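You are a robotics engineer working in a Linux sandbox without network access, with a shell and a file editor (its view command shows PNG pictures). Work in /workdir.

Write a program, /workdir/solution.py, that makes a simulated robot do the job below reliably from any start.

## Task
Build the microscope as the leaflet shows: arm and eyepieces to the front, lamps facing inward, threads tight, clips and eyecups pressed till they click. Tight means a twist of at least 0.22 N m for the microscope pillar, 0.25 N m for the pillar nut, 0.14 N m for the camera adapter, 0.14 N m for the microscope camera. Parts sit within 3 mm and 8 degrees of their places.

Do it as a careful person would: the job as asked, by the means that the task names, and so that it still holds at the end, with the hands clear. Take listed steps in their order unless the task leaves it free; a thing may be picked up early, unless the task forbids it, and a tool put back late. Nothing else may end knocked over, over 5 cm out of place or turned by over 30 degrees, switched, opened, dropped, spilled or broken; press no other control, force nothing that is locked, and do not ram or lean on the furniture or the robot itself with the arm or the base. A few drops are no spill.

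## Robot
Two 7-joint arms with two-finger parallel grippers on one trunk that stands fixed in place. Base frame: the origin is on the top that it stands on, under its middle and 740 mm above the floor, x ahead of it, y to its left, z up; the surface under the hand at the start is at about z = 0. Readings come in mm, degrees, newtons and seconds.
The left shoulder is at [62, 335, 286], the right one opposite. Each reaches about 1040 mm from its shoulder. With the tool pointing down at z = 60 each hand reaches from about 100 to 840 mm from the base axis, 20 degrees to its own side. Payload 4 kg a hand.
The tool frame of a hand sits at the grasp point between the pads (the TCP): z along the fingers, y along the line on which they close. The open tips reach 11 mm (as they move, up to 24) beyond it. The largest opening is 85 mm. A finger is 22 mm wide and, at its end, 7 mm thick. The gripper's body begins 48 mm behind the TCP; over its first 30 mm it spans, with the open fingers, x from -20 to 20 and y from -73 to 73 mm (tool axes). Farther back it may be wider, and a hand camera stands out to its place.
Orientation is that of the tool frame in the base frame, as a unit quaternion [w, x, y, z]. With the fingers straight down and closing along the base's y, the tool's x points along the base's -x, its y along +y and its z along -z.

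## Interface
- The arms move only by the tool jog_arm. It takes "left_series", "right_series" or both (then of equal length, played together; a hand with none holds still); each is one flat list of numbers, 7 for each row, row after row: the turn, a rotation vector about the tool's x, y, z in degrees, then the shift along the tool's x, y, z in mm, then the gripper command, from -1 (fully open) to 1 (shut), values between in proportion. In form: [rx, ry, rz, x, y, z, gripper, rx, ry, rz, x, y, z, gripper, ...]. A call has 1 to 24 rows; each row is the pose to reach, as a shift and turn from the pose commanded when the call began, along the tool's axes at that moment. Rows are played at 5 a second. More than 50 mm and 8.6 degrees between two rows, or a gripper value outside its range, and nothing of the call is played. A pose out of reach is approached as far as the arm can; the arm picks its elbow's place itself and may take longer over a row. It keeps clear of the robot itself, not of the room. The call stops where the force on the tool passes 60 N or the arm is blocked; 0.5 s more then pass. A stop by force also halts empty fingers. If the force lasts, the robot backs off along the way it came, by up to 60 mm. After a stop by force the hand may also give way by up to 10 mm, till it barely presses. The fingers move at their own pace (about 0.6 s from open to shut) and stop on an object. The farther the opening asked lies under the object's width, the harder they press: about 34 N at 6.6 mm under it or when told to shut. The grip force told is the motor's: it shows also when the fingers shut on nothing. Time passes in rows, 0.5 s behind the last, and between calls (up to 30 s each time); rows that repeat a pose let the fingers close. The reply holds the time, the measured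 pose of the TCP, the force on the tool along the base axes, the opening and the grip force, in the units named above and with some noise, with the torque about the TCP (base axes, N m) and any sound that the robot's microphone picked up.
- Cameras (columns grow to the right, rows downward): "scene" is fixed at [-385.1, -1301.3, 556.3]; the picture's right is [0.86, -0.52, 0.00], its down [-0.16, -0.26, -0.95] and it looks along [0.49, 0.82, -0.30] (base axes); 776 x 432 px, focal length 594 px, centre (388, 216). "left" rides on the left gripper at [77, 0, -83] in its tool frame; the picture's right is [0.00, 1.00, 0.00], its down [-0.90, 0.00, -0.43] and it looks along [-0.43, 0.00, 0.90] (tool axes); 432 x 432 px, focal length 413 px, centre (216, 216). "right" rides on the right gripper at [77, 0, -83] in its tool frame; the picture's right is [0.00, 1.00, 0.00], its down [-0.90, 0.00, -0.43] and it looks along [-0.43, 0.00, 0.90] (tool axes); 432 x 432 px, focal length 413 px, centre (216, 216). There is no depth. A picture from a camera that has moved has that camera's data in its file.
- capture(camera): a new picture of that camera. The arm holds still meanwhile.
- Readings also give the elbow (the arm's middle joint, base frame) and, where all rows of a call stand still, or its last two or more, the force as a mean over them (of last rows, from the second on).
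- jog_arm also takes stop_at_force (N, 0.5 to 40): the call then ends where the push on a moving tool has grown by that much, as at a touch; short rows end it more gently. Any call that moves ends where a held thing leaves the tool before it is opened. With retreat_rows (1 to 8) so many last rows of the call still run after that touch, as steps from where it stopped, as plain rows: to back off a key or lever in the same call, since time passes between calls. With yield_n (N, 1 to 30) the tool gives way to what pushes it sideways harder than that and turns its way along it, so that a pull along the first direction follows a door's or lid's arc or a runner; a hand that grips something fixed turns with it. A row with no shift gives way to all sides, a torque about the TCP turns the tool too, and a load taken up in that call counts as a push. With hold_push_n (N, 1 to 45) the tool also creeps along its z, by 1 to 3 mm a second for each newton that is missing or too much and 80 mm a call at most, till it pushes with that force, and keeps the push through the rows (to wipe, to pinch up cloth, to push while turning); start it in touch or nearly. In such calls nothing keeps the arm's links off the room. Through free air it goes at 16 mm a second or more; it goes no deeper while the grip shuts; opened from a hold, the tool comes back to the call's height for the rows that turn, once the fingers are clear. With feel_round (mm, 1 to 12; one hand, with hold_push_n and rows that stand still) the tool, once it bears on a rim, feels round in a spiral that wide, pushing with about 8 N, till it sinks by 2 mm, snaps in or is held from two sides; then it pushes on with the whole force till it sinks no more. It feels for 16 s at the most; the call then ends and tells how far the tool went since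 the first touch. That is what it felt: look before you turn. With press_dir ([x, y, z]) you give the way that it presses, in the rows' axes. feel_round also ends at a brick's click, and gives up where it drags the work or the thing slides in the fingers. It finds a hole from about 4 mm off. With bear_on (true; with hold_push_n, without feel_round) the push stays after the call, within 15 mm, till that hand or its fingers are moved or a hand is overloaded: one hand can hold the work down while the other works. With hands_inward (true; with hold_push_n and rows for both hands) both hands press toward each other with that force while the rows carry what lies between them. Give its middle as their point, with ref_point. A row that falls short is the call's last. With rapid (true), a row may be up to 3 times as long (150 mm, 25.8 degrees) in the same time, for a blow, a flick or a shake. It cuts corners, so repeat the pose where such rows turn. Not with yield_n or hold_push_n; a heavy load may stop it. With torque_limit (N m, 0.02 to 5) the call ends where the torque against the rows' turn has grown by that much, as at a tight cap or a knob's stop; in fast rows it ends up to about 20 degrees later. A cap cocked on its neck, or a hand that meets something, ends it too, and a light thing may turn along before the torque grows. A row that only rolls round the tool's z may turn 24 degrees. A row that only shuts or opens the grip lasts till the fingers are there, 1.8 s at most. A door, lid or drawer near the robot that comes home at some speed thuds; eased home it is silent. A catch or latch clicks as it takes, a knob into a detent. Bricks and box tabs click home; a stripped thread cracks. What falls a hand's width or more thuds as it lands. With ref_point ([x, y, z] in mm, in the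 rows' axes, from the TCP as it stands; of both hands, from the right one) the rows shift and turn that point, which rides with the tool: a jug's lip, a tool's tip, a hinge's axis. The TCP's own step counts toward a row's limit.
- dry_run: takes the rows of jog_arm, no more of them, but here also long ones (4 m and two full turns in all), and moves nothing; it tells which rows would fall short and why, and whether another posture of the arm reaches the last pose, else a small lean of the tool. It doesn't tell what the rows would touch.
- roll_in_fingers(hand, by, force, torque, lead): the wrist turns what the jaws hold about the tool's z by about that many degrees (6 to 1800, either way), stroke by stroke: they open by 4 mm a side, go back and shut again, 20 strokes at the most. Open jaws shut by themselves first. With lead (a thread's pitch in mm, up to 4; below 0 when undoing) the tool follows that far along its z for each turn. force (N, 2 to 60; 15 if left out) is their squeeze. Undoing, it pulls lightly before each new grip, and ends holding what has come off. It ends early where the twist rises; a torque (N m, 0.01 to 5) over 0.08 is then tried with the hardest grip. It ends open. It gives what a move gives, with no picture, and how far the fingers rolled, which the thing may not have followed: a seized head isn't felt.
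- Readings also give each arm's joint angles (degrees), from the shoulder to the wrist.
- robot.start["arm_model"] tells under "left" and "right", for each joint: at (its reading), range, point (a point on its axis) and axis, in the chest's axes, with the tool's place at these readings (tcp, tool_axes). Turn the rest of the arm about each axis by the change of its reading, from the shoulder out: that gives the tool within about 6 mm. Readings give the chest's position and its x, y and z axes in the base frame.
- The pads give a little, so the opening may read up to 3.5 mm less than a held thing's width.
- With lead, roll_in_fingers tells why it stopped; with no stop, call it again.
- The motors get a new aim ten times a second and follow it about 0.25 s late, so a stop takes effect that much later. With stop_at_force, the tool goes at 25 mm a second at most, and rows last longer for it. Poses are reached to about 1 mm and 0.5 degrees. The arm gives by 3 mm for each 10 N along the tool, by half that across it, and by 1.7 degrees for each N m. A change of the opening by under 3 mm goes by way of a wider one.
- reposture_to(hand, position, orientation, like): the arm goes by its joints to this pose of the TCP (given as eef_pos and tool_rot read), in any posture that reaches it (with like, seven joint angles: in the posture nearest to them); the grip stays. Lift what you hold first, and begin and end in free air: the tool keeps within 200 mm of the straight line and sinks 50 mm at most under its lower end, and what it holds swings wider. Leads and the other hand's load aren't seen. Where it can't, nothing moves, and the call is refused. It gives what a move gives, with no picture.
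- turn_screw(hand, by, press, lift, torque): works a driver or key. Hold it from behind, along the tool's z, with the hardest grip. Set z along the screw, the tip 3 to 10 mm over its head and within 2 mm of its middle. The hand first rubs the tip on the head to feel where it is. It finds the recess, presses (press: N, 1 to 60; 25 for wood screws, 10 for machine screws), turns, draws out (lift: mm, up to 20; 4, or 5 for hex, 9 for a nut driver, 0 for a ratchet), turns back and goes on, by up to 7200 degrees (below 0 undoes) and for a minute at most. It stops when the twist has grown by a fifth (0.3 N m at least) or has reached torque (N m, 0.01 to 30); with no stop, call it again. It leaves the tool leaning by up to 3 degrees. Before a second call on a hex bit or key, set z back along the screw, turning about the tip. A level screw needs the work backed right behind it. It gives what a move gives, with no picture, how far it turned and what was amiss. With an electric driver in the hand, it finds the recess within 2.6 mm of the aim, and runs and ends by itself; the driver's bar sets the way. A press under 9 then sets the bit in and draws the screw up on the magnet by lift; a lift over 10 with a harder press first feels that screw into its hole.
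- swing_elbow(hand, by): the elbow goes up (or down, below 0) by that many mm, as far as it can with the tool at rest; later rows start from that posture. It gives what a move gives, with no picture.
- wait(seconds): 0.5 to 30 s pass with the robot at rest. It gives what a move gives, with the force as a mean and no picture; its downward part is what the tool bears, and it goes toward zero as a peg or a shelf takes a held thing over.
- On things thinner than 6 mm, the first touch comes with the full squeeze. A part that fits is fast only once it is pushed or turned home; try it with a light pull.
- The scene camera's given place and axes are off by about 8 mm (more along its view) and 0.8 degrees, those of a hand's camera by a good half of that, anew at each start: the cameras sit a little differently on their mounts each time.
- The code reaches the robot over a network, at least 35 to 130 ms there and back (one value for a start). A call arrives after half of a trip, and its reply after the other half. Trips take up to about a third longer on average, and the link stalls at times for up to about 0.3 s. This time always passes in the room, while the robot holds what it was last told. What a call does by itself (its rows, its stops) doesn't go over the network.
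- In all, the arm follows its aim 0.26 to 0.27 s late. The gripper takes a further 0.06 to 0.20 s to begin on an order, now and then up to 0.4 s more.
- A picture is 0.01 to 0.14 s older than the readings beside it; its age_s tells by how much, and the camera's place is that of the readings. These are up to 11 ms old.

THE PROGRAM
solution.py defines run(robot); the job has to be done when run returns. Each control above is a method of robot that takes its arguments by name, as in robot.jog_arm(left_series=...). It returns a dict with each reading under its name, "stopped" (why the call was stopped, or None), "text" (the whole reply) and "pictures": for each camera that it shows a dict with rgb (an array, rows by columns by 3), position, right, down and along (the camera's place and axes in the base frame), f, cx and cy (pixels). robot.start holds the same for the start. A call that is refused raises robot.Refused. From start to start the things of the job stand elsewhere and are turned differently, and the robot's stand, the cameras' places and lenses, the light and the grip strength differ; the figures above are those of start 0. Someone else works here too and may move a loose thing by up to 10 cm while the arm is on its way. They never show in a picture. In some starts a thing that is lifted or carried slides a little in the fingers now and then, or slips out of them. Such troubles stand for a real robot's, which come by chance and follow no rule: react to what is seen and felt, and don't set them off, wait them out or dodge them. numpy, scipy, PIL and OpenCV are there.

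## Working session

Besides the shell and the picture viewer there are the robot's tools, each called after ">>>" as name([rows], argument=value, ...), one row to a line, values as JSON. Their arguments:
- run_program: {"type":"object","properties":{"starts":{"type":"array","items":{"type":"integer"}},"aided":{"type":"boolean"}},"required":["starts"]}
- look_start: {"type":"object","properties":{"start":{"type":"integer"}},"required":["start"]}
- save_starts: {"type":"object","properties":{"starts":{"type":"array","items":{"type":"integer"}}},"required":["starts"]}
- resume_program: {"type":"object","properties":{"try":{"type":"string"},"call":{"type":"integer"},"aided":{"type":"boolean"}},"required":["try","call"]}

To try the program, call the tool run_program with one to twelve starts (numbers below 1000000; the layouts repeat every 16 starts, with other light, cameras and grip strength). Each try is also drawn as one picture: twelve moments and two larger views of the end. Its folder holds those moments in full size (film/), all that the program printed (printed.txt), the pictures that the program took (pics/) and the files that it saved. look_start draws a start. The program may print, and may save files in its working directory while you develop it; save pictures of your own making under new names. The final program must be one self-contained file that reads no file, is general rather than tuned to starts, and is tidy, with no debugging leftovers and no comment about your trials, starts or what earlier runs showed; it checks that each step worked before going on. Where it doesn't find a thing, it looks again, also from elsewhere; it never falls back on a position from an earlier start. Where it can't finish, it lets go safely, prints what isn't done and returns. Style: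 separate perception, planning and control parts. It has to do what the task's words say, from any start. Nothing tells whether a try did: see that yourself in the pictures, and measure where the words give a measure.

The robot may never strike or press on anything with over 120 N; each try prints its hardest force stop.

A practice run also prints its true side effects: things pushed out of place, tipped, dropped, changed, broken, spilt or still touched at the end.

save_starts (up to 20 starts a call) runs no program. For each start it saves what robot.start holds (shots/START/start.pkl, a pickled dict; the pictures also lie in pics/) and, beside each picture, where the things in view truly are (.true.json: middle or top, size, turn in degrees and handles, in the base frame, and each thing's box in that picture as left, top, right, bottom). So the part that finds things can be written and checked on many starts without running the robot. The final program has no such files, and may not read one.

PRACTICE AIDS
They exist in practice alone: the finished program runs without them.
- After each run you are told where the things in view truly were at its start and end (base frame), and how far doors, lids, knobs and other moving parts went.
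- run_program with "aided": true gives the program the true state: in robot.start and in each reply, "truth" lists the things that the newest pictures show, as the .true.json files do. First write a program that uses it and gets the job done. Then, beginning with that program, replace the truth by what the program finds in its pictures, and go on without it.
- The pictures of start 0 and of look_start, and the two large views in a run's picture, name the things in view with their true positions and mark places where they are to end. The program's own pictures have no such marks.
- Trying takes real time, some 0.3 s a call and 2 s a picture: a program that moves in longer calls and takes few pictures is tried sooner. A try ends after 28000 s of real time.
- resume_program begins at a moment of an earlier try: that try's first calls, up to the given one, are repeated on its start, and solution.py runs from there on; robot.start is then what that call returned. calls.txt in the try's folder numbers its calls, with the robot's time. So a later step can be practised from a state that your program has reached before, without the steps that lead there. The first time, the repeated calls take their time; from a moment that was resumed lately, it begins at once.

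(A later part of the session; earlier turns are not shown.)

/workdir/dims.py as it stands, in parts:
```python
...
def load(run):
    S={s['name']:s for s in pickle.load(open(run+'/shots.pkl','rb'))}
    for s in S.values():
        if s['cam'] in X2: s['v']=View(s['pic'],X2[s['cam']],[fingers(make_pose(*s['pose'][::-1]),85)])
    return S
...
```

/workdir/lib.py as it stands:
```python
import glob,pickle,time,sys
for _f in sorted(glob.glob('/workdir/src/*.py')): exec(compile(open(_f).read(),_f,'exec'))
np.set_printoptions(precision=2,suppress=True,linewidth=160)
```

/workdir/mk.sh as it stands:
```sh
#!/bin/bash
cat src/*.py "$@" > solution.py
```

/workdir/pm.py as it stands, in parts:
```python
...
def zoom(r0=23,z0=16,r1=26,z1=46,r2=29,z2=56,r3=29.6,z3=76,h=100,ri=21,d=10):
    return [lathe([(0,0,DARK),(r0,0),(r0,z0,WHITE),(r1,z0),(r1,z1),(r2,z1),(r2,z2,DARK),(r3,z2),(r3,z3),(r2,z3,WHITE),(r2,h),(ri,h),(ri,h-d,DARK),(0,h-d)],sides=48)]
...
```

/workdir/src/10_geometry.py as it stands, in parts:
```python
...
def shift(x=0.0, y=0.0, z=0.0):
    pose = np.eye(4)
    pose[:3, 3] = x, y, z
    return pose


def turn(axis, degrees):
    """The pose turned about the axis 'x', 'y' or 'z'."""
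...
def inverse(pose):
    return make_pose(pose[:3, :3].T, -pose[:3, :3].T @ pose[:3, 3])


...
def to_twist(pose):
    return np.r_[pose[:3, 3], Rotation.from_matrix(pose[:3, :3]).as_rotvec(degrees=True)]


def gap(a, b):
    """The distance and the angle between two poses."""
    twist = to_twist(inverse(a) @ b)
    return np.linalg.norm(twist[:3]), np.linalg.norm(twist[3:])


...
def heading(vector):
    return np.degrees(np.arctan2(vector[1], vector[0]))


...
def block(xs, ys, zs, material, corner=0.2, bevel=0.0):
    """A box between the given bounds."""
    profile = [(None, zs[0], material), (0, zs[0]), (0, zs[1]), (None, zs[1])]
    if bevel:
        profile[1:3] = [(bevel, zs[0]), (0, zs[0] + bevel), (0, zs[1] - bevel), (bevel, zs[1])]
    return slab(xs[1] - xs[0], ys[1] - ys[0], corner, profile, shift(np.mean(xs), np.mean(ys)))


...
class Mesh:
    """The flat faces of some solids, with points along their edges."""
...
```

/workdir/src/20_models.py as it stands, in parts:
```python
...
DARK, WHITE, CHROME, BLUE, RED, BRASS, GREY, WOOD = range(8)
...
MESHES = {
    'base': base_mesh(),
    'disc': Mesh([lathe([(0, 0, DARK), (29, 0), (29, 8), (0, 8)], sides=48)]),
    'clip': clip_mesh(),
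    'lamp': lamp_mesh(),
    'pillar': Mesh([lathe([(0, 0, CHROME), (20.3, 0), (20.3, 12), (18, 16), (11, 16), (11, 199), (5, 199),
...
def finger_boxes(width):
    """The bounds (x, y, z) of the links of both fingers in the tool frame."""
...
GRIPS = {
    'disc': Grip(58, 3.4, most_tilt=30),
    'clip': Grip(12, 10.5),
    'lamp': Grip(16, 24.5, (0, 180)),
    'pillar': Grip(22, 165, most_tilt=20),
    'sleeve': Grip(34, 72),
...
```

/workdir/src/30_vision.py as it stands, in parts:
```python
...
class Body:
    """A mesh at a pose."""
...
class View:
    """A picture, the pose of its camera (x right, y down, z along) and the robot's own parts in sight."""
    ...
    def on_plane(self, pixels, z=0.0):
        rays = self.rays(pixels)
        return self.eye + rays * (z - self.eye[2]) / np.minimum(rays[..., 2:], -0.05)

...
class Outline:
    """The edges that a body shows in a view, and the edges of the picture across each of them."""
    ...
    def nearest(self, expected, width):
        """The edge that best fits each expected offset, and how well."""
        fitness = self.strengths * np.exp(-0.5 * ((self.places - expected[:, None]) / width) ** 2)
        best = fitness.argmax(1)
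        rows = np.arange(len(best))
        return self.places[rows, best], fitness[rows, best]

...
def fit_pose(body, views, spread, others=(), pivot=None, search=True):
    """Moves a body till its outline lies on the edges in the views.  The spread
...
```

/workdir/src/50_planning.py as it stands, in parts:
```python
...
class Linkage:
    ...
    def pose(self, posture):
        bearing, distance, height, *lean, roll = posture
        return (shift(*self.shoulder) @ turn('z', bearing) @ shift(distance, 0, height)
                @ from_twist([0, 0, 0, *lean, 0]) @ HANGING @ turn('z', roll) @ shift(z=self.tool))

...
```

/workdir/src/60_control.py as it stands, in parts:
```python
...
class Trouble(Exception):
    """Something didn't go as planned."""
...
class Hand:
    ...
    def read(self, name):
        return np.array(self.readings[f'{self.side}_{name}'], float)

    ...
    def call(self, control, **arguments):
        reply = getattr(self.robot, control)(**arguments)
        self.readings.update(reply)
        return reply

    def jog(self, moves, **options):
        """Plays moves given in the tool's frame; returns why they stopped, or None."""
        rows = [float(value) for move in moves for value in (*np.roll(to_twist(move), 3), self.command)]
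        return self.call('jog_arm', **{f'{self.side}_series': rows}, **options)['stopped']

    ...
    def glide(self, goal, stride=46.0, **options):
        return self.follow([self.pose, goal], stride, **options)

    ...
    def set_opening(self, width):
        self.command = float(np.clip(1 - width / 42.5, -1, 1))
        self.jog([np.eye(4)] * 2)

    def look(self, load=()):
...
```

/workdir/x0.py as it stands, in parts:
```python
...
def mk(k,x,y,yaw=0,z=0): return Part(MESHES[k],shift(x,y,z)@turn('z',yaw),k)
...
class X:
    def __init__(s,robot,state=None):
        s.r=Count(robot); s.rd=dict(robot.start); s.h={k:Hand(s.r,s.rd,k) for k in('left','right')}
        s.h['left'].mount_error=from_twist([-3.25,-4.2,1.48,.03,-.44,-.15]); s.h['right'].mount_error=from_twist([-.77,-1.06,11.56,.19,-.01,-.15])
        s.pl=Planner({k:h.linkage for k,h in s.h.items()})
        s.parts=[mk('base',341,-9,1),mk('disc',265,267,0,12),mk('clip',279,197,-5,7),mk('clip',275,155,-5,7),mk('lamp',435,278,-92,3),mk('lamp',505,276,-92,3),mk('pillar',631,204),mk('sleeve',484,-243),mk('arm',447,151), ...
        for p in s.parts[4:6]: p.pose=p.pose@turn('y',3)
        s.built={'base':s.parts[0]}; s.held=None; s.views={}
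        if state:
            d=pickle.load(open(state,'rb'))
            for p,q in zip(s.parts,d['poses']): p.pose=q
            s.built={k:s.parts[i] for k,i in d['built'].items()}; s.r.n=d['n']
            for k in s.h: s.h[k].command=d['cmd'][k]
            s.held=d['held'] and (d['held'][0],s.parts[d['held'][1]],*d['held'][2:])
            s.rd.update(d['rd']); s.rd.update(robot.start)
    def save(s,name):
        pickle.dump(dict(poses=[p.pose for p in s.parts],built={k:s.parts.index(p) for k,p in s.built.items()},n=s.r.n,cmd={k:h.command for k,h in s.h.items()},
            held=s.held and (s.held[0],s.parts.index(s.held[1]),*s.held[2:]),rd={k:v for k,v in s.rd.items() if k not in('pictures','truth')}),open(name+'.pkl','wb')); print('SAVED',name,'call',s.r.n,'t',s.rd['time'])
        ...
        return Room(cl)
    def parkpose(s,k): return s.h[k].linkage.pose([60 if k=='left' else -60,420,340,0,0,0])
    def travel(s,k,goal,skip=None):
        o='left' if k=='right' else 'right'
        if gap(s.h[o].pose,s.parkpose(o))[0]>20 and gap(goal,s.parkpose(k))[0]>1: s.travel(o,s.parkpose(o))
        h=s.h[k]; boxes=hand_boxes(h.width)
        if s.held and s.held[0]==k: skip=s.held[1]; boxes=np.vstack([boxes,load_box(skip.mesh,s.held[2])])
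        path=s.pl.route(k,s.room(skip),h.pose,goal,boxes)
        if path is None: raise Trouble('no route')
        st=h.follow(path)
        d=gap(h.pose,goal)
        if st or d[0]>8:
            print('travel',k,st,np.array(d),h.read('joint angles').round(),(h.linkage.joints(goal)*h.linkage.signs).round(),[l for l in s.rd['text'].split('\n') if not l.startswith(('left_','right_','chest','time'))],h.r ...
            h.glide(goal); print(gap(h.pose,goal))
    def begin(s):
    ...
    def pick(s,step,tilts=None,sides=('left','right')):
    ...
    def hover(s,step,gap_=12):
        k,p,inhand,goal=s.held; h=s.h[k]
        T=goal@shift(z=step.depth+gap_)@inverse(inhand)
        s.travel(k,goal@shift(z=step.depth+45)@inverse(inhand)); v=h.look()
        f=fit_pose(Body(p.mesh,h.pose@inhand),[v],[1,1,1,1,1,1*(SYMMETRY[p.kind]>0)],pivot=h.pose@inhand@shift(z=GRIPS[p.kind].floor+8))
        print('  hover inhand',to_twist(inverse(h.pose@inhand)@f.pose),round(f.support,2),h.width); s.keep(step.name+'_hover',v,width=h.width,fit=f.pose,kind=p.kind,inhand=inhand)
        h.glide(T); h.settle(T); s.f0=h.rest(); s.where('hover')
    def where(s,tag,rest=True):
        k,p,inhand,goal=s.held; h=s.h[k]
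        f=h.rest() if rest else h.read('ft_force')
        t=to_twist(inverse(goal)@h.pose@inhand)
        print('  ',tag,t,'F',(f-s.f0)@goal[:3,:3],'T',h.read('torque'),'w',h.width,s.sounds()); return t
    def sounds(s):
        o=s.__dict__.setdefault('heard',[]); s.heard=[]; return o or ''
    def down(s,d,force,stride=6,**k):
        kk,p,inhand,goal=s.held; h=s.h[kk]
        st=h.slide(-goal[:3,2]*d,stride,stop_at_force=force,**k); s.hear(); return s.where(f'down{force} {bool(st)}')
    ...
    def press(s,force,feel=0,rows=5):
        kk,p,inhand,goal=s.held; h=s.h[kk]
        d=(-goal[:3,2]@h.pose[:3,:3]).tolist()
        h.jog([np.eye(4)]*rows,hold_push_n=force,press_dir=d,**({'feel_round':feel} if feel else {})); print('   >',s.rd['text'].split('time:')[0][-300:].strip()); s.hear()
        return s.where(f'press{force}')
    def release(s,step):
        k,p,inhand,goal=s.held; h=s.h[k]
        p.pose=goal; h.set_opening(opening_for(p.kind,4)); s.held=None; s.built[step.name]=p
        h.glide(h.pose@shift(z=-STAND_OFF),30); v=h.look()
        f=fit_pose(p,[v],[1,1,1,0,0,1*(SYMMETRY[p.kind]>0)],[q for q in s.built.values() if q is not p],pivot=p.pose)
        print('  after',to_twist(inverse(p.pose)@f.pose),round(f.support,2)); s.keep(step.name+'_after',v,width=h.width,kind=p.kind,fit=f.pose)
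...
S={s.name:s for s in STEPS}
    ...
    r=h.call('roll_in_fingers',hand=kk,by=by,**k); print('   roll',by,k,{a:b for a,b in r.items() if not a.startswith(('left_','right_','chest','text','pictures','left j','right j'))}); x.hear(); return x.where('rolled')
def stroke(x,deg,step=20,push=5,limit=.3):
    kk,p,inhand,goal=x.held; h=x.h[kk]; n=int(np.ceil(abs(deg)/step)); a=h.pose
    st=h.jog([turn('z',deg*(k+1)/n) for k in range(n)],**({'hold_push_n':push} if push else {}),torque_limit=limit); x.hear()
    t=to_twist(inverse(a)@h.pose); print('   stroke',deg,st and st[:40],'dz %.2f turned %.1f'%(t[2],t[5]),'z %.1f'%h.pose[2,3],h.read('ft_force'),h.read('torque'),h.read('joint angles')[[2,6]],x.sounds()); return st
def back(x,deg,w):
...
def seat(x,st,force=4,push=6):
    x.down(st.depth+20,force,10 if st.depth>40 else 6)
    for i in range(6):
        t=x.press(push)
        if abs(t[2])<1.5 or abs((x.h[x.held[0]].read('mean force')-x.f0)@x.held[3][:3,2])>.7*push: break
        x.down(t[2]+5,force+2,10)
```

```bash
cd /workdir; head -22 $(ls -d runs/* | tail -1)/printed.txt
```

```text
start 16.0 [30. 22. -0. 90.  0. 67.  0.] [ 201. -256.  675.] [0. 0. 0.]
roll -60 20 17.4 [  0.  29. -46.  89.  22.  71.  41.] [ 262. -337.  655.] [1.3 0.1 0.3]
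roll 120 20 19.5 [ 60.  26.  44.  91. -19.  71. -42.] [ 160. -172.  665.] [-0.8  0.5  0.7]
roll -120 20 21.6 [  0.  29. -46.  89.  22.  71.  40.] [ 262. -336.  655.] [-0.3  0.5  0.7]
roll 120 20 23.8 [ 60.  26.  45.  91. -19.  71. -42.] [ 162. -169.  660.] [ 0.4 -0.1 -0.1]
roll -120 20 25.9 [  0.  29. -46.  89.  22.  71.  40.] [ 261. -336.  656.] [ 1.1 -0.3  1.1]
roll 60 20 27.3 [29. 22. -1. 90.  0. 68. -1.] [ 204. -257.  676.] [0.  0.2 0.5]
swing 28.2 [29. 22. -1. 90.  1. 68. -0.] [ 204. -257.  676.] [ 0.1 -0.1  0.4]
roll -90 20 30.2 [-11.  41. -73.  89.  40.  80.  54.] [ 328. -388.  606.] [0.1 0.2 0. ]
roll 180 20 33.2 [ 69.  32.  62.  91. -29.  75. -62.] [ 148. -124.  641.] [1.1 0.3 0.4]
roll -180 20 36.1 [-11.  41. -74.  89.  40.  80.  54.] [ 326. -390.  606.] [0.  0.1 0.9]
roll 180 20 38.9 [ 69.  31.  62.  92. -29.  74. -63.] [ 146. -126.  642.] [ 0.  -0.1  0.1]
roll -180 20 41.9 [-11.  41. -73.  89.  40.  80.  54.] [ 325. -388.  606.] [ 0.3 -0.1  0.7]
roll 90 20 43.7 [29. 22. -1. 90.  0. 68. -1.] [ 200. -255.  677.] [0.5 0.4 0.7]
swing 44.6 [29. 22. -1. 90.  1. 68. -0.] [ 204. -258.  674.] [0.6 0.1 0.3]
roll -90 12 46.8 [ 15.  24. -22.  90.   9.  68.  82.] [ 223. -292.  674.] [0.2 0.2 0.3]
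roll 180 12 50.5 [ 43.  22.  18.  91.  -7.  68. -83.] [ 182. -223.  671.] [-0.5 -0.8  0.9]
roll -180 12 54.1 [ 15.  24. -22.  89.   9.  68.  82.] [ 222. -293.  670.] [ 1.1 -0.4  0.6]
roll 180 12 57.8 [ 43.  23.  18.  90.  -7.  68. -84.] [ 184. -223.  672.] [-0.2  0.4  0.1]
roll -180 12 61.5 [ 15.  24. -22.  90.  10.  68.  82.] [ 226. -291.  670.] [ 0.  -1.   0.4]
roll 90 12 63.7 [29. 22. -1. 90.  0. 68. -0.] [ 202. -258.  673.] [-0.5 -0.5 -0.7]
swing 64.6 [29. 22. -1. 90.  0. 68. -0.] [ 202. -258.  673.] [-0.4 -0.7 -0.7]
```

```bash
cd /workdir
cat >> lib.py <<'EOF'
def loadv(f,width=None):
    d=pickle.load(open(f,'rb')); T=d['told']
    v=View(dict(rgb=d['rgb'],position=T[:3,3],right=T[:3,0],down=T[:3,1],along=T[:3,2],f=d['f'],cx=d['rgb'].shape[1]/2,cy=d['rgb'].shape[0]/2)); v.pose=d['pose']; v.d=d
    if d.get('hand') is not None and d.get('width') is not None: v.own_parts=[Body(Mesh([block(*b,DARK) for b in finger_boxes(d['width'])]),d['hand'])]
    return v
def draw(body,v,others=(),size=340,pad=12):
    o=Outline(body,v,others)
    if not len(o.index): return np.zeros((size,size,3),np.uint8)
    c=(o.pixels.min(0)+o.pixels.max(0))/2; r=np.ptp(o.pixels,axis=0).max()/2+pad; k=size/2/r
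    im=cv2.warpAffine(v.rgb[...,::-1].copy(),np.array([[k,0,size/2-k*c[0]],[0,k,size/2-k*c[1]]]),(size,size),flags=cv2.INTER_CUBIC)
    im=(255*(im/255)**.75).astype(np.uint8)
    pl,f=o.nearest(np.zeros(len(o.index)),1.0)
    for p,ff in zip((o.pixels-c)*k+size/2,f): cv2.circle(im,(int(p[0]*16),int(p[1]*16)),14,(0,255,0) if ff>.3 else (0,0,255),-1,cv2.LINE_AA,4)
    return im
def sheet(ims,out='/workdir/tmp/a.png',cols=5):
    ims=list(ims)
    while len(ims)%cols: ims.append(ims[0]*0)
    cv2.imwrite(out,np.vstack([np.hstack(ims[i:i+cols]) for i in range(0,len(ims),cols)]))
EOF
python3 - <<'EOF'
from lib import *
v=loadv('runs/017_start2/v_viewing_head_after.pkl'); p=v.on_plane([244,272],12); print(p)
print(fit_pose(Body(MESHES['eyecup'],shift(*p[:2])),[v],[4,4,0,0,0,0]))
v=loadv('runs/017_start2/v_pillar_nut_after.pkl'); P=dict(v.d['poses'])
f=fit_pose(Body(MESHES['arm'],P['arm']),[v],[1,1,0,0,0,6],[Body(MESHES[k],P[k]) for k in('nut','collar')],pivot=P['arm']); print(f.pose[:3,3],heading(f.pose[:3,0]),f.support)
EOF
python3 - <<'EOF'
s=open('/workdir/x0.py').read()
s=s.replace("pose([60 if k=='left' else -60,420,340,0,0,0])","pose([35,330,400,0,0,0] if k=='left' else [-80,400,380,0,0,0])")
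s=s.replace("        d=gap(h.pose,goal)\n","        if abs(h.read('joint angles')[2])>25: h.call('swing_elbow',hand=k,by=300)\n        d=gap(h.pose,goal)\n")
s=s.replace("            h.glide(goal); print(gap(h.pose,goal))","            raise Trouble('short')")
s=s.replace("        x.down(t[2]+5,force+2,10)\n","        x.down(max(t[2],0)+5,force+2,10)\n    if abs(t[2])>2.5:\n        t=x.press(10,feel=4); print(x.rd['text'][-300:]); x.down(t[2]+5,force+2,10); t=x.press(push)\n    if t[2]>6: x.save('stuck'); raise Trouble('not in')\n")
s+='''
def screw(x,st,limit):
    k,p,inhand,goal=x.held; h=x.h[k]; w=85 if p.kind=='camera' else GRIPS[p.kind].width+12; t=x.rd['time']
    j=h.read('joint angles')[6]*(1 if k=='left' else -1); total=0
    first=90-j; 
    if first>10: stroke(x,first,12,push=5,limit=limit); total+=first
    for i in range(20):
        h.set_opening(w); h.jog([turn('z',-12*(q+1)) for q in range(15)]); h.set_opening(0)
        a=h.pose; stop=stroke(x,180,12,push=0,limit=limit); total+=abs(to_twist(inverse(a)@h.pose)[5])
        if stop: break
    print('  total',total,x.rd['time']-t); x.where('screwed')
'''
open('/workdir/x0.py','w').write(s)
EOF
```

```text
[ 477.25 -169.59   12.  ]
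Fit(pose=array([[   1.  ,    0.  ,    0.  ,  479.24],
       [  -0.  ,    1.  ,   -0.  , -171.58],
       [  -0.  ,    0.  ,    1.  ,    0.  ],
       [   0.  ,    0.  ,    0.  ,    1.  ]]), support=np.float64(0.6105593650746329), length=np.float64(199.03283739561738))
[415.34  -7.84 140.  ] -3.4838386334350258 0.6091617035872707
```

```bash
cd /workdir; cat > x1.py <<'EOF'
def run(robot):
    x=X(robot,'/workdir/runs/017_start2/s8.pkl'); h=x.h['right']
    x.parts.append(mk('eyecup',479.2,-171.6))
    a=x.built['focus arm']; h.set_opening(85); v=h.look()
    a.pose=fit_pose(a,[v],[1,1,0,0,0,6],[x.built['pillar nut'],x.built['collar']],pivot=a.pose).pose; print(a.pose[:3,3],heading(a.pose[:3,0]))
    for n in ('zoom body','viewing head','relay lens'):
        st=S[n]; x.pick(st); x.hover(st); seat(x,st); x.release(st); x.save('d_'+st.kind)
    st=S['camera adapter']; x.pick(st); x.hover(st); x.down(30,3); x.press(7); x.save('s9'); screw(x,st,.2); x.release(st); x.save('s10')
EOF
sed -i "s/            d=pickle.load(open(state,'rb'))/            d=pickle.load(open(state,'rb'))\n            if len(d['poses'])>len(s.parts): s.parts.append(mk('eyecup',0,0))/" x0.py
./mk.sh x0.py x1.py
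```

```text
(no output)
```

>>> resume_program(try="017_start2", call=504)

```text
start 2: the program ran to its end; ended at 1314 s after 252 calls; force stops 0; side effects: none; picture: runs/019_start2/film.png
truly, at the start (base frame, mm): microscope base middle [341.0, -9.0, 21.0], turned -89.0 degrees; stage disc middle [265.0, 267.0, 16.0], turned -95.0 degrees; side lamp middle [435.0, 263.0, 45.0], turned -92.0 degrees; side lamp middle [505.0, 261.0, 45.0], turned -92.0 degrees; riser sleeve middle [484.0, -243.0, 52.0], turned 107.0 degrees; focus arm middle [397.0, 151.0, 30.0], turned -90.0 degrees; pillar collar middle [340.0, 253.0, 10.0], turned -94.0 degrees; zoom body middle [148.0, 75.0, 50.0], turned -118.0 degrees; viewing head middle [342.0, -187.0, 40.0], turned 97.0 degrees; eyepiece middle [145.0, -172.0, 26.0], turned -83.0 degrees; eyepiece middle [245.0, -193.0, 26.0], turned -76.0 degrees; stage clip middle [261.0, 199.0, 17.0], turned -95.0 degrees; stage clip middle [257.0, 157.0, 17.0], turned -95.0 degrees; microscope pillar middle [631.0, 204.0, 106.0], turned -118.0 degrees; camera adapter middle [326.0, -341.0, 22.0], turned -179.0 degrees; microscope camera middle [411.0, -361.0, 23.0], turned -109.0 degrees
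truly, at the end (base frame, mm): microscope base middle [341.0, -9.0, 21.0], turned -89.0 degrees; stage disc middle [320.0, -10.0, 24.0], turned -138.0 degrees; side lamp middle [320.0, 47.0, 61.0], turned -89.0 degrees; side lamp middle [322.0, -66.0, 61.0], turned 91.0 degrees; riser sleeve middle [416.0, -8.0, 88.0], turned 142.0 degrees; focus arm middle [374.0, -37.0, 170.0], turned -55.0 degrees; pillar collar middle [416.0, -8.0, 210.0], turned -88.0 degrees; zoom body middle [338.0, -62.0, 158.0], turned -120.0 degrees; viewing head middle [354.0, -65.0, 238.0], turned 77.0 degrees; relay lens middle [330.0, -60.0, 261.0], turned 73.0 degrees; eyepiece middle [145.0, -172.0, 26.0], turned -83.0 degrees; eyepiece middle [245.0, -193.0, 26.0], turned -76.0 degrees; stage clip middle [348.0, 13.0, 31.0], turned -89.0 degrees; stage clip middle [349.0, -31.0, 31.0], turned -90.0 degrees; microscope pillar middle [416.0, -8.0, 126.0], turned -79.0 degrees; pillar nut middle [415.0, -8.0, 230.0], turned -130.0 degrees
.07  0.04 -0.4 ] T [0.   0.03 0.  ] w 33.7 
   > 
   press7 [-0.05  0.89  6.8   0.06 -0.44  0.09] F [-1.78 -1.57  6.28] T [-0.1  -0.01 -0.02] w 33.7 
SAVED s9 call 670 t 1101.2
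   stroke 43.6 None dz 0.20 turned 43.5 z 302.5 [-1.7 -0.9  5. ] [-0.2   0.14  0.  ] [-14.8 -87.4] 
   stroke 180 None dz 0.50 turned -179.5 z 300.8 [-1.6 -2.9  1. ] [-0.21  0.11 -0.01] [-13.1 -87.1] 
   stroke 180 None dz 0.30 turned -179.5 z 300.5 [-0.7 -2.7 -0.1] [-0.27  0.14  0.01] [-12.4 -87.2] 
   stroke 180 None dz 0.50 turned -179.6 z 299.9 [-3.3 -2.1  0.8] [-0.27  0.09  0.02] [-12.2 -87. ] 
   stroke 180 None dz 0.60 turned -179.9 z 299.4 [ 0.6 -3.1 -0.8] [-0.23  0.02 -0.01] [-11.9 -86.9] 
   stroke 180 None dz 0.80 turned -179.5 z 299.3 [-1.4 -2.2  0.2] [-0.27  0.11 -0.04] [-11.7 -87. ] 
   stroke 180 None dz -0.00 turned -179.7 z 301.3 [-2.4 -4.3  2.9] [-0.41  0.14  0.16] [-11.5 -86.6] 
   stroke 180 None dz -2.61 turned 179.6 z 303.5 [-2.9 -1.6  3.1] [-0.2   0.2   0.13] [-11.6 -85.9] 
   stroke 180 None dz -0.21 turned 180.0 z 300.6 [ 0.  -0.7  0.2] [ 0.03  0.03 -0.03] [ -9.7 -85.8] 
   stroke 180 None dz -0.01 turned -179.9 z 300.0 [ 0.5 -0.3  0.4] [ 0.    0.03 -0.02] [ -9.9 -85.7] 
   stroke 180 None dz 0.10 turned -179.7 z 299.7 [ 0.1 -0.6 -0.4] [ 0.   -0.02 -0.01] [ -9.9 -86. ] 
   stroke 180 None dz -0.80 turned -179.6 z 300.9 [0.  1.  0.3] [ 0.    0.01 -0.03] [ -9.9 -86. ] 
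   stroke 180 None dz -0.60 turned -179.6 z 300.3 [-0.9 -0.3 -0.1] [ 0.02 -0.03  0.01] [ -8.7 -85.6] 
   stroke 180 None dz -1.51 turned -179.9 z 300.7 [-0.3  0.4 -0.6] [0.02 0.01 0.03] [ -9.2 -85.7] 
   stroke 180 None dz 0.70 turned -179.8 z 299.2 [-0.9 -0.4  0.1] [0.01 0.   0.01] [ -9.2 -85.7] 
   stroke 180 None dz -0.70 turned -179.5 z 300.7 [0.1 0.9 0.2] [-0.03  0.01  0.01] [ -8.1 -85.4] 
   stroke 180 None dz -0.89 turned -179.5 z 300.2 [-0.9  0.6 -1.1] [ 0.04  0.   -0.01] [ -8.9 -85.7] 
   stroke 180 None dz 0.80 turned 179.9 z 300.1 [0.1 0.4 0.1] [-0.02 -0.02  0.01] [ -7.8 -85.2] 
   stroke 180 None dz 0.00 turned -179.7 z 300.0 [ 0.7 -0.3 -0.8] [ 0.   -0.02 -0.05] [ -8.4 -85.4] 
   stroke 180 None dz -0.10 turned 180.0 z 300.7 [-0.3 -1.1 -0.4] [-0.02  0.04 -0.02] [ -7.4 -85. ] 
   stroke 180 None dz 0.10 turned -179.9 z 300.9 [ 0.3 -0.4  0.5] [0.01 0.02 0.01] [ -7.9 -85.2] 
  total 3638.1595978463324 207.0
   screwed [  1.25   0.87   5.     0.45  -0.47 -43.55] F [0.   0.1  0.35] T [-0.01  0.    0.01] w 0.0 
  after [ 0.27  0.28 -0.05 -0.    0.   -0.  ] 0.08
SAVED s10 call 756 t 1313.3
```

```bash
cd /workdir; head -42 $(ls -d runs/* | tail -1)/printed.txt | cut -c1-200
```

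```text
[415.8   -8.09 140.  ] -3.493940934589414
== zoom body right cost 0.0 tilt 0
  fit [-0.  0. -0.] [ 0.14  0.39 -0.  ] 0.61
  at None [-0.37  0.6   0.84  0.36  0.03 -0.03]
  grip 58.4 32.2 [-1.28  0.39  0.42] off [-0.87 -0.32  0.44]
  weight [-0.19  0.12 -3.75] [ 0.   -0.03 -0.02] 58.4
  inhand [-0.97 -0.07 -1.12 -0.39 -0.06 -0.  ] 0.58
  hover inhand [-0.35 -0.63 -0.95 -0.3  -0.06 -0.  ] 0.51 58.4
   hover [-0.31 -0.5  61.2  -0.14  0.13  0.06] F [ 0.44  0.34 -0.27] T [0.02 0.01 0.  ] w 58.4 
   down4 True [-0.92  0.54  0.5   0.03  0.11 -0.06] F [0.8  0.24 0.47] T [ 0.06 -0.08 -0.04] w 58.4 
   > 
   press6 [-0.98  0.61  0.3   0.11  0.19  0.06] F [ 0.76 -1.14  6.24] T [ 0.16 -0.01 -0.03] w 58.4 
  after [-1.4  -0.24 -0.96  0.    0.    0.  ] 0.67
SAVED d_zoom call 549 t 942.7
== viewing head right cost 0.32 tilt 0
  fit [-0.   -0.    0.02] [ 0.39  0.17 -0.  ] 0.56
  at None [ 0.32 -0.8  -0.26 -0.   -0.    0.09]
  grip 30.5 31.8 [-0.29 -0.15 -0.28] off [ 0.22 -0.59 -0.16]
  weight [-0.16 -0.01 -3.37] [ 0.01  0.04 -0.01] 30.5
  inhand [-0.26 -0.3  -1.45  0.12 -0.04 -0.5 ] 0.64
  hover inhand [-0.61  0.37 -1.17 -0.05  0.09 -0.42] 0.57 30.5
   hover [-0.5   0.33 23.33 -0.17  0.19  0.07] F [-0.04  0.46 -0.15] T [ 0.02 -0.01 -0.01] w 30.5 
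   down4 True [-0.72 -0.48  0.74 -0.03  0.25  0.07] F [-0.06  0.67  0.8 ] T [ 0.   -0.01  0.04] w 30.5 
   > 
   press6 [-0.72 -0.48  0.74 -0.03  0.25  0.07] F [-1.14 -0.63  6.82] T [-0.04  0.04  0.  ] w 30.5 
  after [-0.81 -0.23 -1.13 -0.    0.   -0.27] 0.6
SAVED d_head call 588 t 990.8
== relay lens left cost 0.91 tilt 15
  fit [ 0. -0.  0.] [-0.22  0.14 -0.  ] 0.68
  at None [-1.32  0.95  0.75 -0.03 -0.1  -0.32]
  grip 19.5 31.9 [-0.08  0.04  0.88] off [-0.98  1.02  0.32]
  weight [ 0.   -0.08  0.09] [-0.01  0.02 -0.01] 19.5
  inhand [-0.51  1.16 -0.15  0.78 -0.16  0.  ] 0.66
  hover inhand [0.27 0.   0.02 0.57 0.17 0.  ] 0.65 19.5
   hover [ 0.35 -0.43 25.39  0.24  0.09 -0.14] F [-0.14 -0.35 -0.55] T [-0.03  0.    0.01] w 19.5 
   down4 True [ 0.04 -0.02  0.21 -0.11  0.15 -0.12] F [ 0.14  0.09 -0.01] T [-0.03  0.   -0.02] w 19.5 
   > 
   press6 [-0.37  0.01  0.12 -0.16  0.3  -0.13] F [1.81 1.48 6.41] T [ 0.09 -0.01  0.  ] w 19.5 
  after [-0.27  0.41 -0.15 -0.   -0.   -0.  ] 0.86
SAVED d_relay call 632 t 1054.4
== camera adapter right cost 0.51 tilt 0
  fit [-0.  0.  0.] [-0.03  0.51 -0.  ] 0.75
```

```bash
cd /workdir; cat >> x0.py <<'EOF'
def truth(x,*names):
    r=x.r.capture(camera='scene'); T=r['truth']; T=T['things'] if isinstance(T,dict) else T
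    print('   TRUTH',[(t['name'].split()[-1],t['centre'],t['yaw']) for t in T if any(n in t['name'] for n in names)])
EOF
cat > x1.py <<'EOF'
def run(robot):
    x=X(robot,'/workdir/runs/019_start2/s9.pkl'); h=x.h['right']; x.f0=np.array([0,0,-.5]); x.where('start'); N=('head','adapter','zoom','arm')
    truth(x,*N); stroke(x,40,12,push=5,limit=.2)
    def re():
        h.set_opening(46); h.jog([turn('z',-12*(q+1)) for q in range(15)]); h.set_opening(0)
    for i in range(5):
        re(); stroke(x,180,12,push=[0,10,20,20,20][i],limit=.2)
    truth(x,*N); re(); x.press(20); x.save('s9b')
    for i in range(9):
        st=stroke(x,20,3,push=20,limit=.2); truth(x,*N)
        if st: break
    x.where('end')
    stroke(x,10,3,push=20,limit=.3); truth(x,*N)
    x.press(10); stroke(x,10,3,push=10,limit=.3); truth(x,*N)
    x.press(2); stroke(x,-10,3,push=0,limit=.3); truth(x,*N)
EOF
./mk.sh x0.py x1.py
```

```text
(no output)
```

>>> resume_program(try="019_start2", call=670, aided=true)

```text
start 2: the program ran to its end; ended at 1190 s after 42 calls; force stops 0; side effects: none; picture: runs/020_start2/film.png
truly, at the start (base frame, mm): microscope base middle [341.0, -9.0, 21.0], turned -89.0 degrees; stage disc middle [265.0, 267.0, 16.0], turned -95.0 degrees; side lamp middle [435.0, 263.0, 45.0], turned -92.0 degrees; side lamp middle [505.0, 261.0, 45.0], turned -92.0 degrees; riser sleeve middle [484.0, -243.0, 52.0], turned 107.0 degrees; focus arm middle [397.0, 151.0, 30.0], turned -90.0 degrees; pillar collar middle [340.0, 253.0, 10.0], turned -94.0 degrees; zoom body middle [148.0, 75.0, 50.0], turned -118.0 degrees; viewing head middle [342.0, -187.0, 40.0], turned 97.0 degrees; eyepiece middle [145.0, -172.0, 26.0], turned -83.0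 degrees; eyepiece middle [245.0, -193.0, 26.0], turned -76.0 degrees; stage clip middle [261.0, 199.0, 17.0], turned -95.0 degrees; stage clip middle [257.0, 157.0, 17.0], turned -95.0 degrees; microscope pillar middle [631.0, 204.0, 106.0], turned -118.0 degrees; camera adapter middle [326.0, -341.0, 22.0], turned -179.0 degrees; microscope camera middle [411.0, -361.0, 23.0], turned -109.0 degrees
truly, at the end (base frame, mm): microscope base middle [341.0, -9.0, 21.0], turned -89.0 degrees; stage disc middle [320.0, -10.0, 24.0], turned -138.0 degrees; side lamp middle [320.0, 47.0, 61.0], turned -89.0 degrees; side lamp middle [322.0, -66.0, 61.0], turned 91.0 degrees; riser sleeve middle [416.0, -8.0, 88.0], turned 169.0 degrees; focus arm middle [392.0, -53.0, 170.0], turned -28.0 degrees; zoom body middle [372.0, -93.0, 158.0], turned -92.0 degrees; viewing head middle [360.0, -105.0, 238.0], turned -44.0 degrees; eyepiece middle [145.0, -172.0, 26.0], turned -83.0 degrees; eyepiece middle [245.0, -193.0, 26.0], turned -76.0 degrees; stage clip middle [348.0, 13.0, 31.0], turned -89.0 degrees; stage clip middle [349.0, -31.0, 31.0], turned -90.0 degrees; microscope pillar middle [416.0, -8.0, 126.0], turned -51.0 degrees; camera adapter middle [378.0, -87.0, 276.0], turned 144.0 degrees; microscope camera middle [411.0, -361.0, 23.0], turned -109.0 degrees; eyecup middle [228.0, -306.0, 9.0], turned -98.0 degrees
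237.0], -93.0), ('adapter', [329.0, -3.0, 278.0], -167.0)]
   stroke 40 None dz 0.20 turned 40.1 z 304.0 [-0.9 -0.2  3.2] [-0.05  0.01  0.08] [-13.6 -83.5] 
   stroke 180 None dz 0.40 turned -179.9 z 301.5 [-1.1 -1.7  0.2] [-0.16  0.1  -0.02] [-14.2 -83.8] 
   stroke 180 None dz 0.80 turned 180.0 z 301.5 [-3.2 -0.9  8.6] [-0.1   0.16  0.01] [-13.2 -83.3] 
   stroke 180 None dz 12.11 turned 179.5 z 284.7 [-1.  -5.  20.3] [-0.28  0.15  0.02] [ -9.8 -82. ] 
   stroke 180 None dz 2.40 turned -179.9 z 271.9 [-3.2 -4.5 18.3] [-0.12  0.    0.01] [ -7.4 -81.8] 
   stroke 180 stopped in row 10 (right hand): the torq dz 0.59 turned 103.9 z 271.7 [-0.6 -0.3 -0.3] [0.   0.01 0.  ] [-22.9 -11.2] 
   TRUTH [('arm', [367.0, -23.0, 170.0], -73.0), ('body', [324.0, -36.0, 158.0], -131.0), ('head', [308.0, -40.0, 237.0], -75.0), ('adapter', [332.0, -34.0, 276.0], 132.0)]
   > 
   press20 [   7.3     2.34  -53.89    1.38   -0.97 -144.1 ] F [ 0.07 -0.16  0.58] T [ 0.   -0.02 -0.02] w 0.0 
SAVED s9b call 699 t 1176.7
   stroke 20 stopped in row 6 (right hand): the torqu dz 15.24 turned 12.0 z 226.8 [-0.3 -0.1  2.1] [-0.08 -0.02 -0.01] [-59.4 135.3] 
   TRUTH [('arm', [380.0, -44.0, 170.0], -45.0), ('body', [348.0, -76.0, 158.0], -109.0), ('head', [335.0, -83.0, 238.0], -63.0), ('adapter', [357.0, -71.0, 276.0], 122.0)]
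   end [  10.81    4.01  -68.87    2.35   -1.46 -156.21] F [ 0.24 -0.28  3.18] T [-0.08 -0.02 -0.02] w 0.0 
   stroke 10 stopped in row 4 (right hand): the torqu dz 2.06 turned 5.1 z 225.0 [0.3 0.7 0.6] [-0.01  0.02 -0.02] [-57.4 130.4] 
   TRUTH [('arm', [380.0, -44.0, 170.0], -45.0), ('body', [348.0, -76.0, 158.0], -109.0), ('head', [334.0, -82.0, 238.0], -63.0), ('adapter', [356.0, -71.0, 276.0], 125.0)]
   > 
   press10 [  13.78    6.04  -83.06    2.47   -2.33 -161.34] F [-0.17  0.76  0.95] T [ 0.02 -0.02  0.02] w 0.0 
   stroke 10 None dz 10.12 turned 9.8 z 202.7 [0.7 0.3 0.6] [-0.11 -0.01  0.08] [-53.6 120.5] 
   TRUTH [('arm', [390.0, -52.0, 170.0], -30.0), ('body', [368.0, -91.0, 158.0], -94.0), ('head', [356.0, -102.0, 238.0], -45.0), ('adapter', [374.0, -85.0, 276.0], 144.0)]
   > 
   press2 [  13.86    5.65  -94.25    2.72   -2.66 -171.18] F [0.2  0.66 2.69] T [-0.13 -0.05  0.  ] w 0.0 
   stroke -10 None dz 0.84 turned -9.5 z 200.8 [0.3 1.1 0.2] [-0.01  0.   -0.01] [-56.1 128.4] 
   TRUTH [('arm', [392.0, -53.0, 170.0], -28.0), ('body', [372.0, -93.0, 158.0], -92.0), ('head', [360.0, -105.0, 238.0], -44.0), ('adapter', [378.0, -87.0, 276.0], 144.0)]
```

```bash
cd /workdir; head -22 $(ls -d runs/* | tail -1)/printed.txt | cut -c1-200
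```

```text
   start [-0.32  0.64  8.3   0.16 -0.57  0.09] F [-2.43 -0.24  6.74] T [-0.04  0.03  0.01] w 34.0 
   TRUTH [('arm', [365.0, -5.0, 170.0], -94.0), ('body', [320.0, -2.0, 158.0], -152.0), ('head', [304.0, -1.0, 237.0], -93.0), ('adapter', [329.0, -3.0, 278.0], -167.0)]
   stroke 40 None dz 0.20 turned 40.1 z 304.0 [-0.9 -0.2  3.2] [-0.05  0.01  0.08] [-13.6 -83.5] 
   stroke 180 None dz 0.40 turned -179.9 z 301.5 [-1.1 -1.7  0.2] [-0.16  0.1  -0.02] [-14.2 -83.8] 
   stroke 180 None dz 0.80 turned 180.0 z 301.5 [-3.2 -0.9  8.6] [-0.1   0.16  0.01] [-13.2 -83.3] 
   stroke 180 None dz 12.11 turned 179.5 z 284.7 [-1.  -5.  20.3] [-0.28  0.15  0.02] [ -9.8 -82. ] 
   stroke 180 None dz 2.40 turned -179.9 z 271.9 [-3.2 -4.5 18.3] [-0.12  0.    0.01] [ -7.4 -81.8] 
   stroke 180 stopped in row 10 (right hand): the torq dz 0.59 turned 103.9 z 271.7 [-0.6 -0.3 -0.3] [0.   0.01 0.  ] [-22.9 -11.2] 
   TRUTH [('arm', [367.0, -23.0, 170.0], -73.0), ('body', [324.0, -36.0, 158.0], -131.0), ('head', [308.0, -40.0, 237.0], -75.0), ('adapter', [332.0, -34.0, 276.0], 132.0)]
   > 
   press20 [   7.3     2.34  -53.89    1.38   -0.97 -144.1 ] F [ 0.07 -0.16  0.58] T [ 0.   -0.02 -0.02] w 0.0 
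SAVED s9b call 699 t 1176.7
   stroke 20 stopped in row 6 (right hand): the torqu dz 15.24 turned 12.0 z 226.8 [-0.3 -0.1  2.1] [-0.08 -0.02 -0.01] [-59.4 135.3] 
   TRUTH [('arm', [380.0, -44.0, 170.0], -45.0), ('body', [348.0, -76.0, 158.0], -109.0), ('head', [335.0, -83.0, 238.0], -63.0), ('adapter', [357.0, -71.0, 276.0], 122.0)]
   end [  10.81    4.01  -68.87    2.35   -1.46 -156.21] F [ 0.24 -0.28  3.18] T [-0.08 -0.02 -0.02] w 0.0 
   stroke 10 stopped in row 4 (right hand): the torqu dz 2.06 turned 5.1 z 225.0 [0.3 0.7 0.6] [-0.01  0.02 -0.02] [-57.4 130.4] 
   TRUTH [('arm', [380.0, -44.0, 170.0], -45.0), ('body', [348.0, -76.0, 158.0], -109.0), ('head', [334.0, -82.0, 238.0], -63.0), ('adapter', [356.0, -71.0, 276.0], 125.0)]
   > 
   press10 [  13.78    6.04  -83.06    2.47   -2.33 -161.34] F [-0.17  0.76  0.95] T [ 0.02 -0.02  0.02] w 0.0 
   stroke 10 None dz 10.12 turned 9.8 z 202.7 [0.7 0.3 0.6] [-0.11 -0.01  0.08] [-53.6 120.5] 
   TRUTH [('arm', [390.0, -52.0, 170.0], -30.0), ('body', [368.0, -91.0, 158.0], -94.0), ('head', [356.0, -102.0, 238.0], -45.0), ('adapter', [374.0, -85.0, 276.0], 144.0)]
   > 
```

```bash
cd /workdir
python3 - <<'EOF'
s=open('/workdir/x0.py').read()
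s=s.replace("def stroke(x,deg,step=20,push=5,limit=.3):","def stroke(x,deg,step=20,push=5,limit=.3,**o):").replace("if push else {}),torque_limit=limit)","if push else {}),torque_limit=limit,**o)")
s=s.replace("h.read('joint angles')[[2,6]],x.sounds()); return st","h.read('joint angles')[[2,6]],x.sounds(),'xy',(h.pose[:2,3]-a[:2,3]))\n    if t[2]>4: raise Trouble('slid')\n    return st")
open('/workdir/x0.py','w').write(s)
EOF
cat > x1.py <<'EOF'
def run(robot):
    x=X(robot,'/workdir/runs/019_start2/s9.pkl'); h=x.h['right']; x.f0=np.array([0,0,-.5]); x.where('start'); N=('head','adapter','zoom','arm')
    stroke(x,40,12,push=5,limit=.2); z=h.pose[2,3]+1.5
    def re():
        h.set_opening(46); a=h.pose; h.jog([shift(z=(a[2,3]-z)*(q+1)/15)@turn('z',-12*(q+1)) for q in range(15)]); h.set_opening(0); print('      grip F',h.read('ft_force'))
    for o in (dict(push=0,yield_n=1),dict(push=8,yield_n=1),dict(push=8),dict(push=8,yield_n=2),dict(push=8)):
        re()
        try: stroke(x,180,12,limit=.2,**o)
        except robot.Refused as e: print(e); stroke(x,180,12,limit=.2,push=8)
    truth(x,*N); re(); x.press(8); x.save('s9b')
    for i in range(9):
        st=stroke(x,20,3,push=8,limit=.2); truth(x,*N)
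        if st: break
    stroke(x,10,3,push=8,limit=.3); truth(x,*N)
    x.press(12); stroke(x,10,3,push=12,limit=.3); truth(x,*N)
    h.set_opening(46); h.set_opening(0); stroke(x,-10,3,push=0,limit=.3); truth(x,*N); stroke(x,10,3,push=0,limit=.3); truth(x,*N)
EOF
./mk.sh x0.py x1.py
```

```text
(no output)
```

>>> resume_program(try="019_start2", call=670, aided=true)

```text
start 2: the program ran to its end; ended at 1211 s after 58 calls; force stops 0; side effects: wj adapter is still touched; picture: runs/021_start2/film.png
truly, at the start (base frame, mm): microscope base middle [341.0, -9.0, 21.0], turned -89.0 degrees; stage disc middle [265.0, 267.0, 16.0], turned -95.0 degrees; side lamp middle [435.0, 263.0, 45.0], turned -92.0 degrees; side lamp middle [505.0, 261.0, 45.0], turned -92.0 degrees; riser sleeve middle [484.0, -243.0, 52.0], turned 107.0 degrees; focus arm middle [397.0, 151.0, 30.0], turned -90.0 degrees; pillar collar middle [340.0, 253.0, 10.0], turned -94.0 degrees; zoom body middle [148.0, 75.0, 50.0], turned -118.0 degrees; viewing head middle [342.0, -187.0, 40.0], turned 97.0 degrees; eyepiece middle [145.0, -172.0, 26.0], turned -83.0 degrees; eyepiece middle [245.0, -193.0, 26.0], turned -76.0 degrees; stage clip middle [261.0, 199.0, 17.0], turned -95.0 degrees; stage clip middle [257.0, 157.0, 17.0], turned -95.0 degrees; microscope pillar middle [631.0, 204.0, 106.0], turned -118.0 degrees; camera adapter middle [326.0, -341.0, 22.0], turned -179.0 degrees; microscope camera middle [411.0, -361.0, 23.0], turned -109.0 degrees
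truly, at the end (base frame, mm): microscope base middle [341.0, -9.0, 21.0], turned -89.0 degrees; stage disc middle [320.0, -10.0, 24.0], turned -138.0 degrees; side lamp middle [320.0, 47.0, 61.0], turned -89.0 degrees; side lamp middle [322.0, -66.0, 61.0], turned 91.0 degrees; riser sleeve middle [415.0, -8.0, 88.0], turned 103.0 degrees; focus arm middle [365.0, -4.0, 170.0], turned -94.0 degrees; pillar collar middle [416.0, -8.0, 210.0], turned -126.0 degrees; zoom body middle [321.0, -1.0, 158.0], turned -155.0 degrees; viewing head middle [314.0, 15.0, 238.0], turned -151.0 degrees; eyepiece middle [145.0, -172.0, 26.0], turned -83.0 degrees; eyepiece middle [245.0, -193.0, 26.0], turned -76.0 degrees; stage clip middle [348.0, 13.0, 31.0], turned -89.0 degrees; stage clip middle [349.0, -31.0, 31.0], turned -90.0 degrees; microscope pillar middle [416.0, -7.0, 126.0], turned -117.0 degrees; pillar nut middle [415.0, -7.0, 230.0], turned -169.0 degrees; camera adapter middle [327.0, -6.0, 276.0], turned 141.0 degrees
0.0], -94.0), ('body', [320.0, -1.0, 158.0], -153.0), ('head', [306.0, 6.0, 237.0], -118.0), ('adapter', [328.0, -6.0, 275.0], -128.0)]
   stroke 20 None dz 0.10 turned 20.1 z 301.2 [0.7 2.1 7.8] [-0.05  0.05  0.03] [-18.  -23.9]  xy [ 0.2 -0.5]
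   TRUTH [('arm', [365.0, -5.0, 170.0], -94.0), ('body', [320.0, -1.0, 158.0], -153.0), ('head', [306.0, 6.0, 237.0], -118.0), ('adapter', [328.0, -6.0, 275.0], -148.0)]
   stroke 20 None dz 0.10 turned 19.8 z 301.1 [-0.9 -0.3  7.7] [0.06 0.09 0.05] [-14.4 -42.7]  xy [0.1 0.2]
   TRUTH [('arm', [365.0, -4.0, 170.0], -94.0), ('body', [321.0, -1.0, 158.0], -153.0), ('head', [306.0, 6.0, 237.0], -118.0), ('adapter', [328.0, -6.0, 275.0], -167.0)]
   stroke 20 None dz 0.10 turned 19.6 z 301.0 [-1.4 -1.1  8.7] [-0.01  0.03  0.13] [-10.9 -61.2]  xy [-0.5 -0.3]
   TRUTH [('arm', [365.0, -4.0, 170.0], -94.0), ('body', [321.0, -1.0, 158.0], -154.0), ('head', [308.0, 9.0, 237.0], -128.0), ('adapter', [327.0, -6.0, 275.0], 173.0)]
   stroke 20 None dz 0.00 turned 20.1 z 301.0 [-1.9 -1.8  7.5] [-0.06  0.04  0.18] [ -7.5 -80.1]  xy [-1.4 -1. ]
   TRUTH [('arm', [365.0, -4.0, 170.0], -94.0), ('body', [320.0, -1.0, 158.0], -154.0), ('head', [311.0, 13.0, 237.0], -142.0), ('adapter', [326.0, -7.0, 275.0], 153.0)]
   stroke 10 None dz -0.09 turned 10.2 z 301.1 [-3.2 -2.6  9.7] [-0.16  0.14  0.18] [ -5.7 -89.7]  xy [-0.5 -0.5]
   TRUTH [('arm', [365.0, -4.0, 170.0], -94.0), ('body', [321.0, -1.0, 158.0], -154.0), ('head', [314.0, 14.0, 238.0], -151.0), ('adapter', [326.0, -7.0, 275.0], 143.0)]
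   > 
   press12 [ -5.27  -3.26   5.3    0.1    0.74 -49.93] F [-5.01 -2.7  12.3 ] T [-0.19  0.18  0.12] w 33.9 
   stroke 10 None dz 0.70 turned 9.6 z 300.5 [-3.4 -4.1 11.7] [-0.11  0.16  0.07] [ -4.  -99.2]  xy [0.2 0.3]
   TRUTH [('arm', [365.0, -4.0, 170.0], -94.0), ('body', [321.0, -1.0, 158.0], -154.0), ('head', [315.0, 15.0, 238.0], -154.0), ('adapter', [326.0, -7.0, 275.0], 139.0)]
   stroke -10 None dz 0.07 turned -9.0 z 300.5 [-1.8 -3.7  9.6] [-0.15  0.14 -0.12] [ -5.6 -90.7]  xy [2.  1.3]
   TRUTH [('arm', [365.0, -4.0, 170.0], -94.0), ('body', [321.0, -1.0, 158.0], -153.0), ('head', [313.0, 13.0, 237.0], -144.0), ('adapter', [327.0, -7.0, 275.0], 149.0)]
   stroke 10 None dz 0.00 turned 9.0 z 300.5 [-4.4 -4.3 10.7] [-0.15  0.16  0.23] [ -4.1 -99.3]  xy [-0.7  0.6]
   TRUTH [('arm', [365.0, -4.0, 170.0], -94.0), ('body', [321.0, -1.0, 158.0], -155.0), ('head', [314.0, 15.0, 238.0], -151.0), ('adapter', [327.0, -6.0, 276.0], 142.0)]
```

```bash
cd /workdir; head -16 $(ls -d runs/* | tail -1)/printed.txt | cut -c1-200
```

```text
   start [-0.32  0.64  8.3   0.16 -0.57  0.09] F [-2.43 -0.24  6.74] T [-0.04  0.03  0.01] w 34.0 
   stroke 40 None dz 0.20 turned 40.0 z 304.0 [-1.9  0.2  3.2] [-0.04  0.05  0.06] [-13.6 -83.4]  xy [0.2 0.3]
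      grip F [-0.3 -0.7  0. ]
   stroke 180 None dz -0.00 turned -179.8 z 303.3 [-1.  -1.8  0.5] [-0.18  0.07  0.01] [-13.5 -83.2]  xy [-0.8 -0.7]
      grip F [-0.5 -1.   0.3]
   stroke 180 None dz 1.30 turned 180.0 z 304.2 [-0.3  0.5  5.4] [0.12 0.01 0.01] [-11.5 -81.7]  xy [-0.9 -0.3]
      grip F [ 0.2 -0.4  1.2]
   stroke 180 None dz 0.49 turned -179.9 z 302.5 [ 1.1 -0.4  6.5] [ 0.12 -0.02  0.01] [ -9.8 -81.3]  xy [ 0.7 -0.5]
      grip F [-0.1 -0.1  1.2]
   stroke 180 None dz 0.61 turned 179.7 z 300.6 [-1.1 -0.5  8.4] [0.07 0.01 0.03] [ -8.7 -80.9]  xy [-1.2  0.5]
      grip F [0.1 0.3 0.2]
   stroke 180 None dz 0.80 turned 179.8 z 299.6 [-0.1  0.5  6.5] [ 0.11 -0.05  0.01] [ -7.8 -80.6]  xy [-0.4  0.7]
   TRUTH [('arm', [365.0, -4.0, 170.0], -94.0), ('body', [321.0, -1.0, 158.0], -153.0), ('head', [306.0, 6.0, 237.0], -117.0), ('adapter', [328.0, -5.0, 275.0], -27.0)]
      grip F [1.1 1.  2.2]
   > 
   press8 [ -2.51  -2.3    5.8    0.41   0.29 140.12] F [0.88 0.14 8.84] T [0.1  0.   0.02] w 33.9 
```

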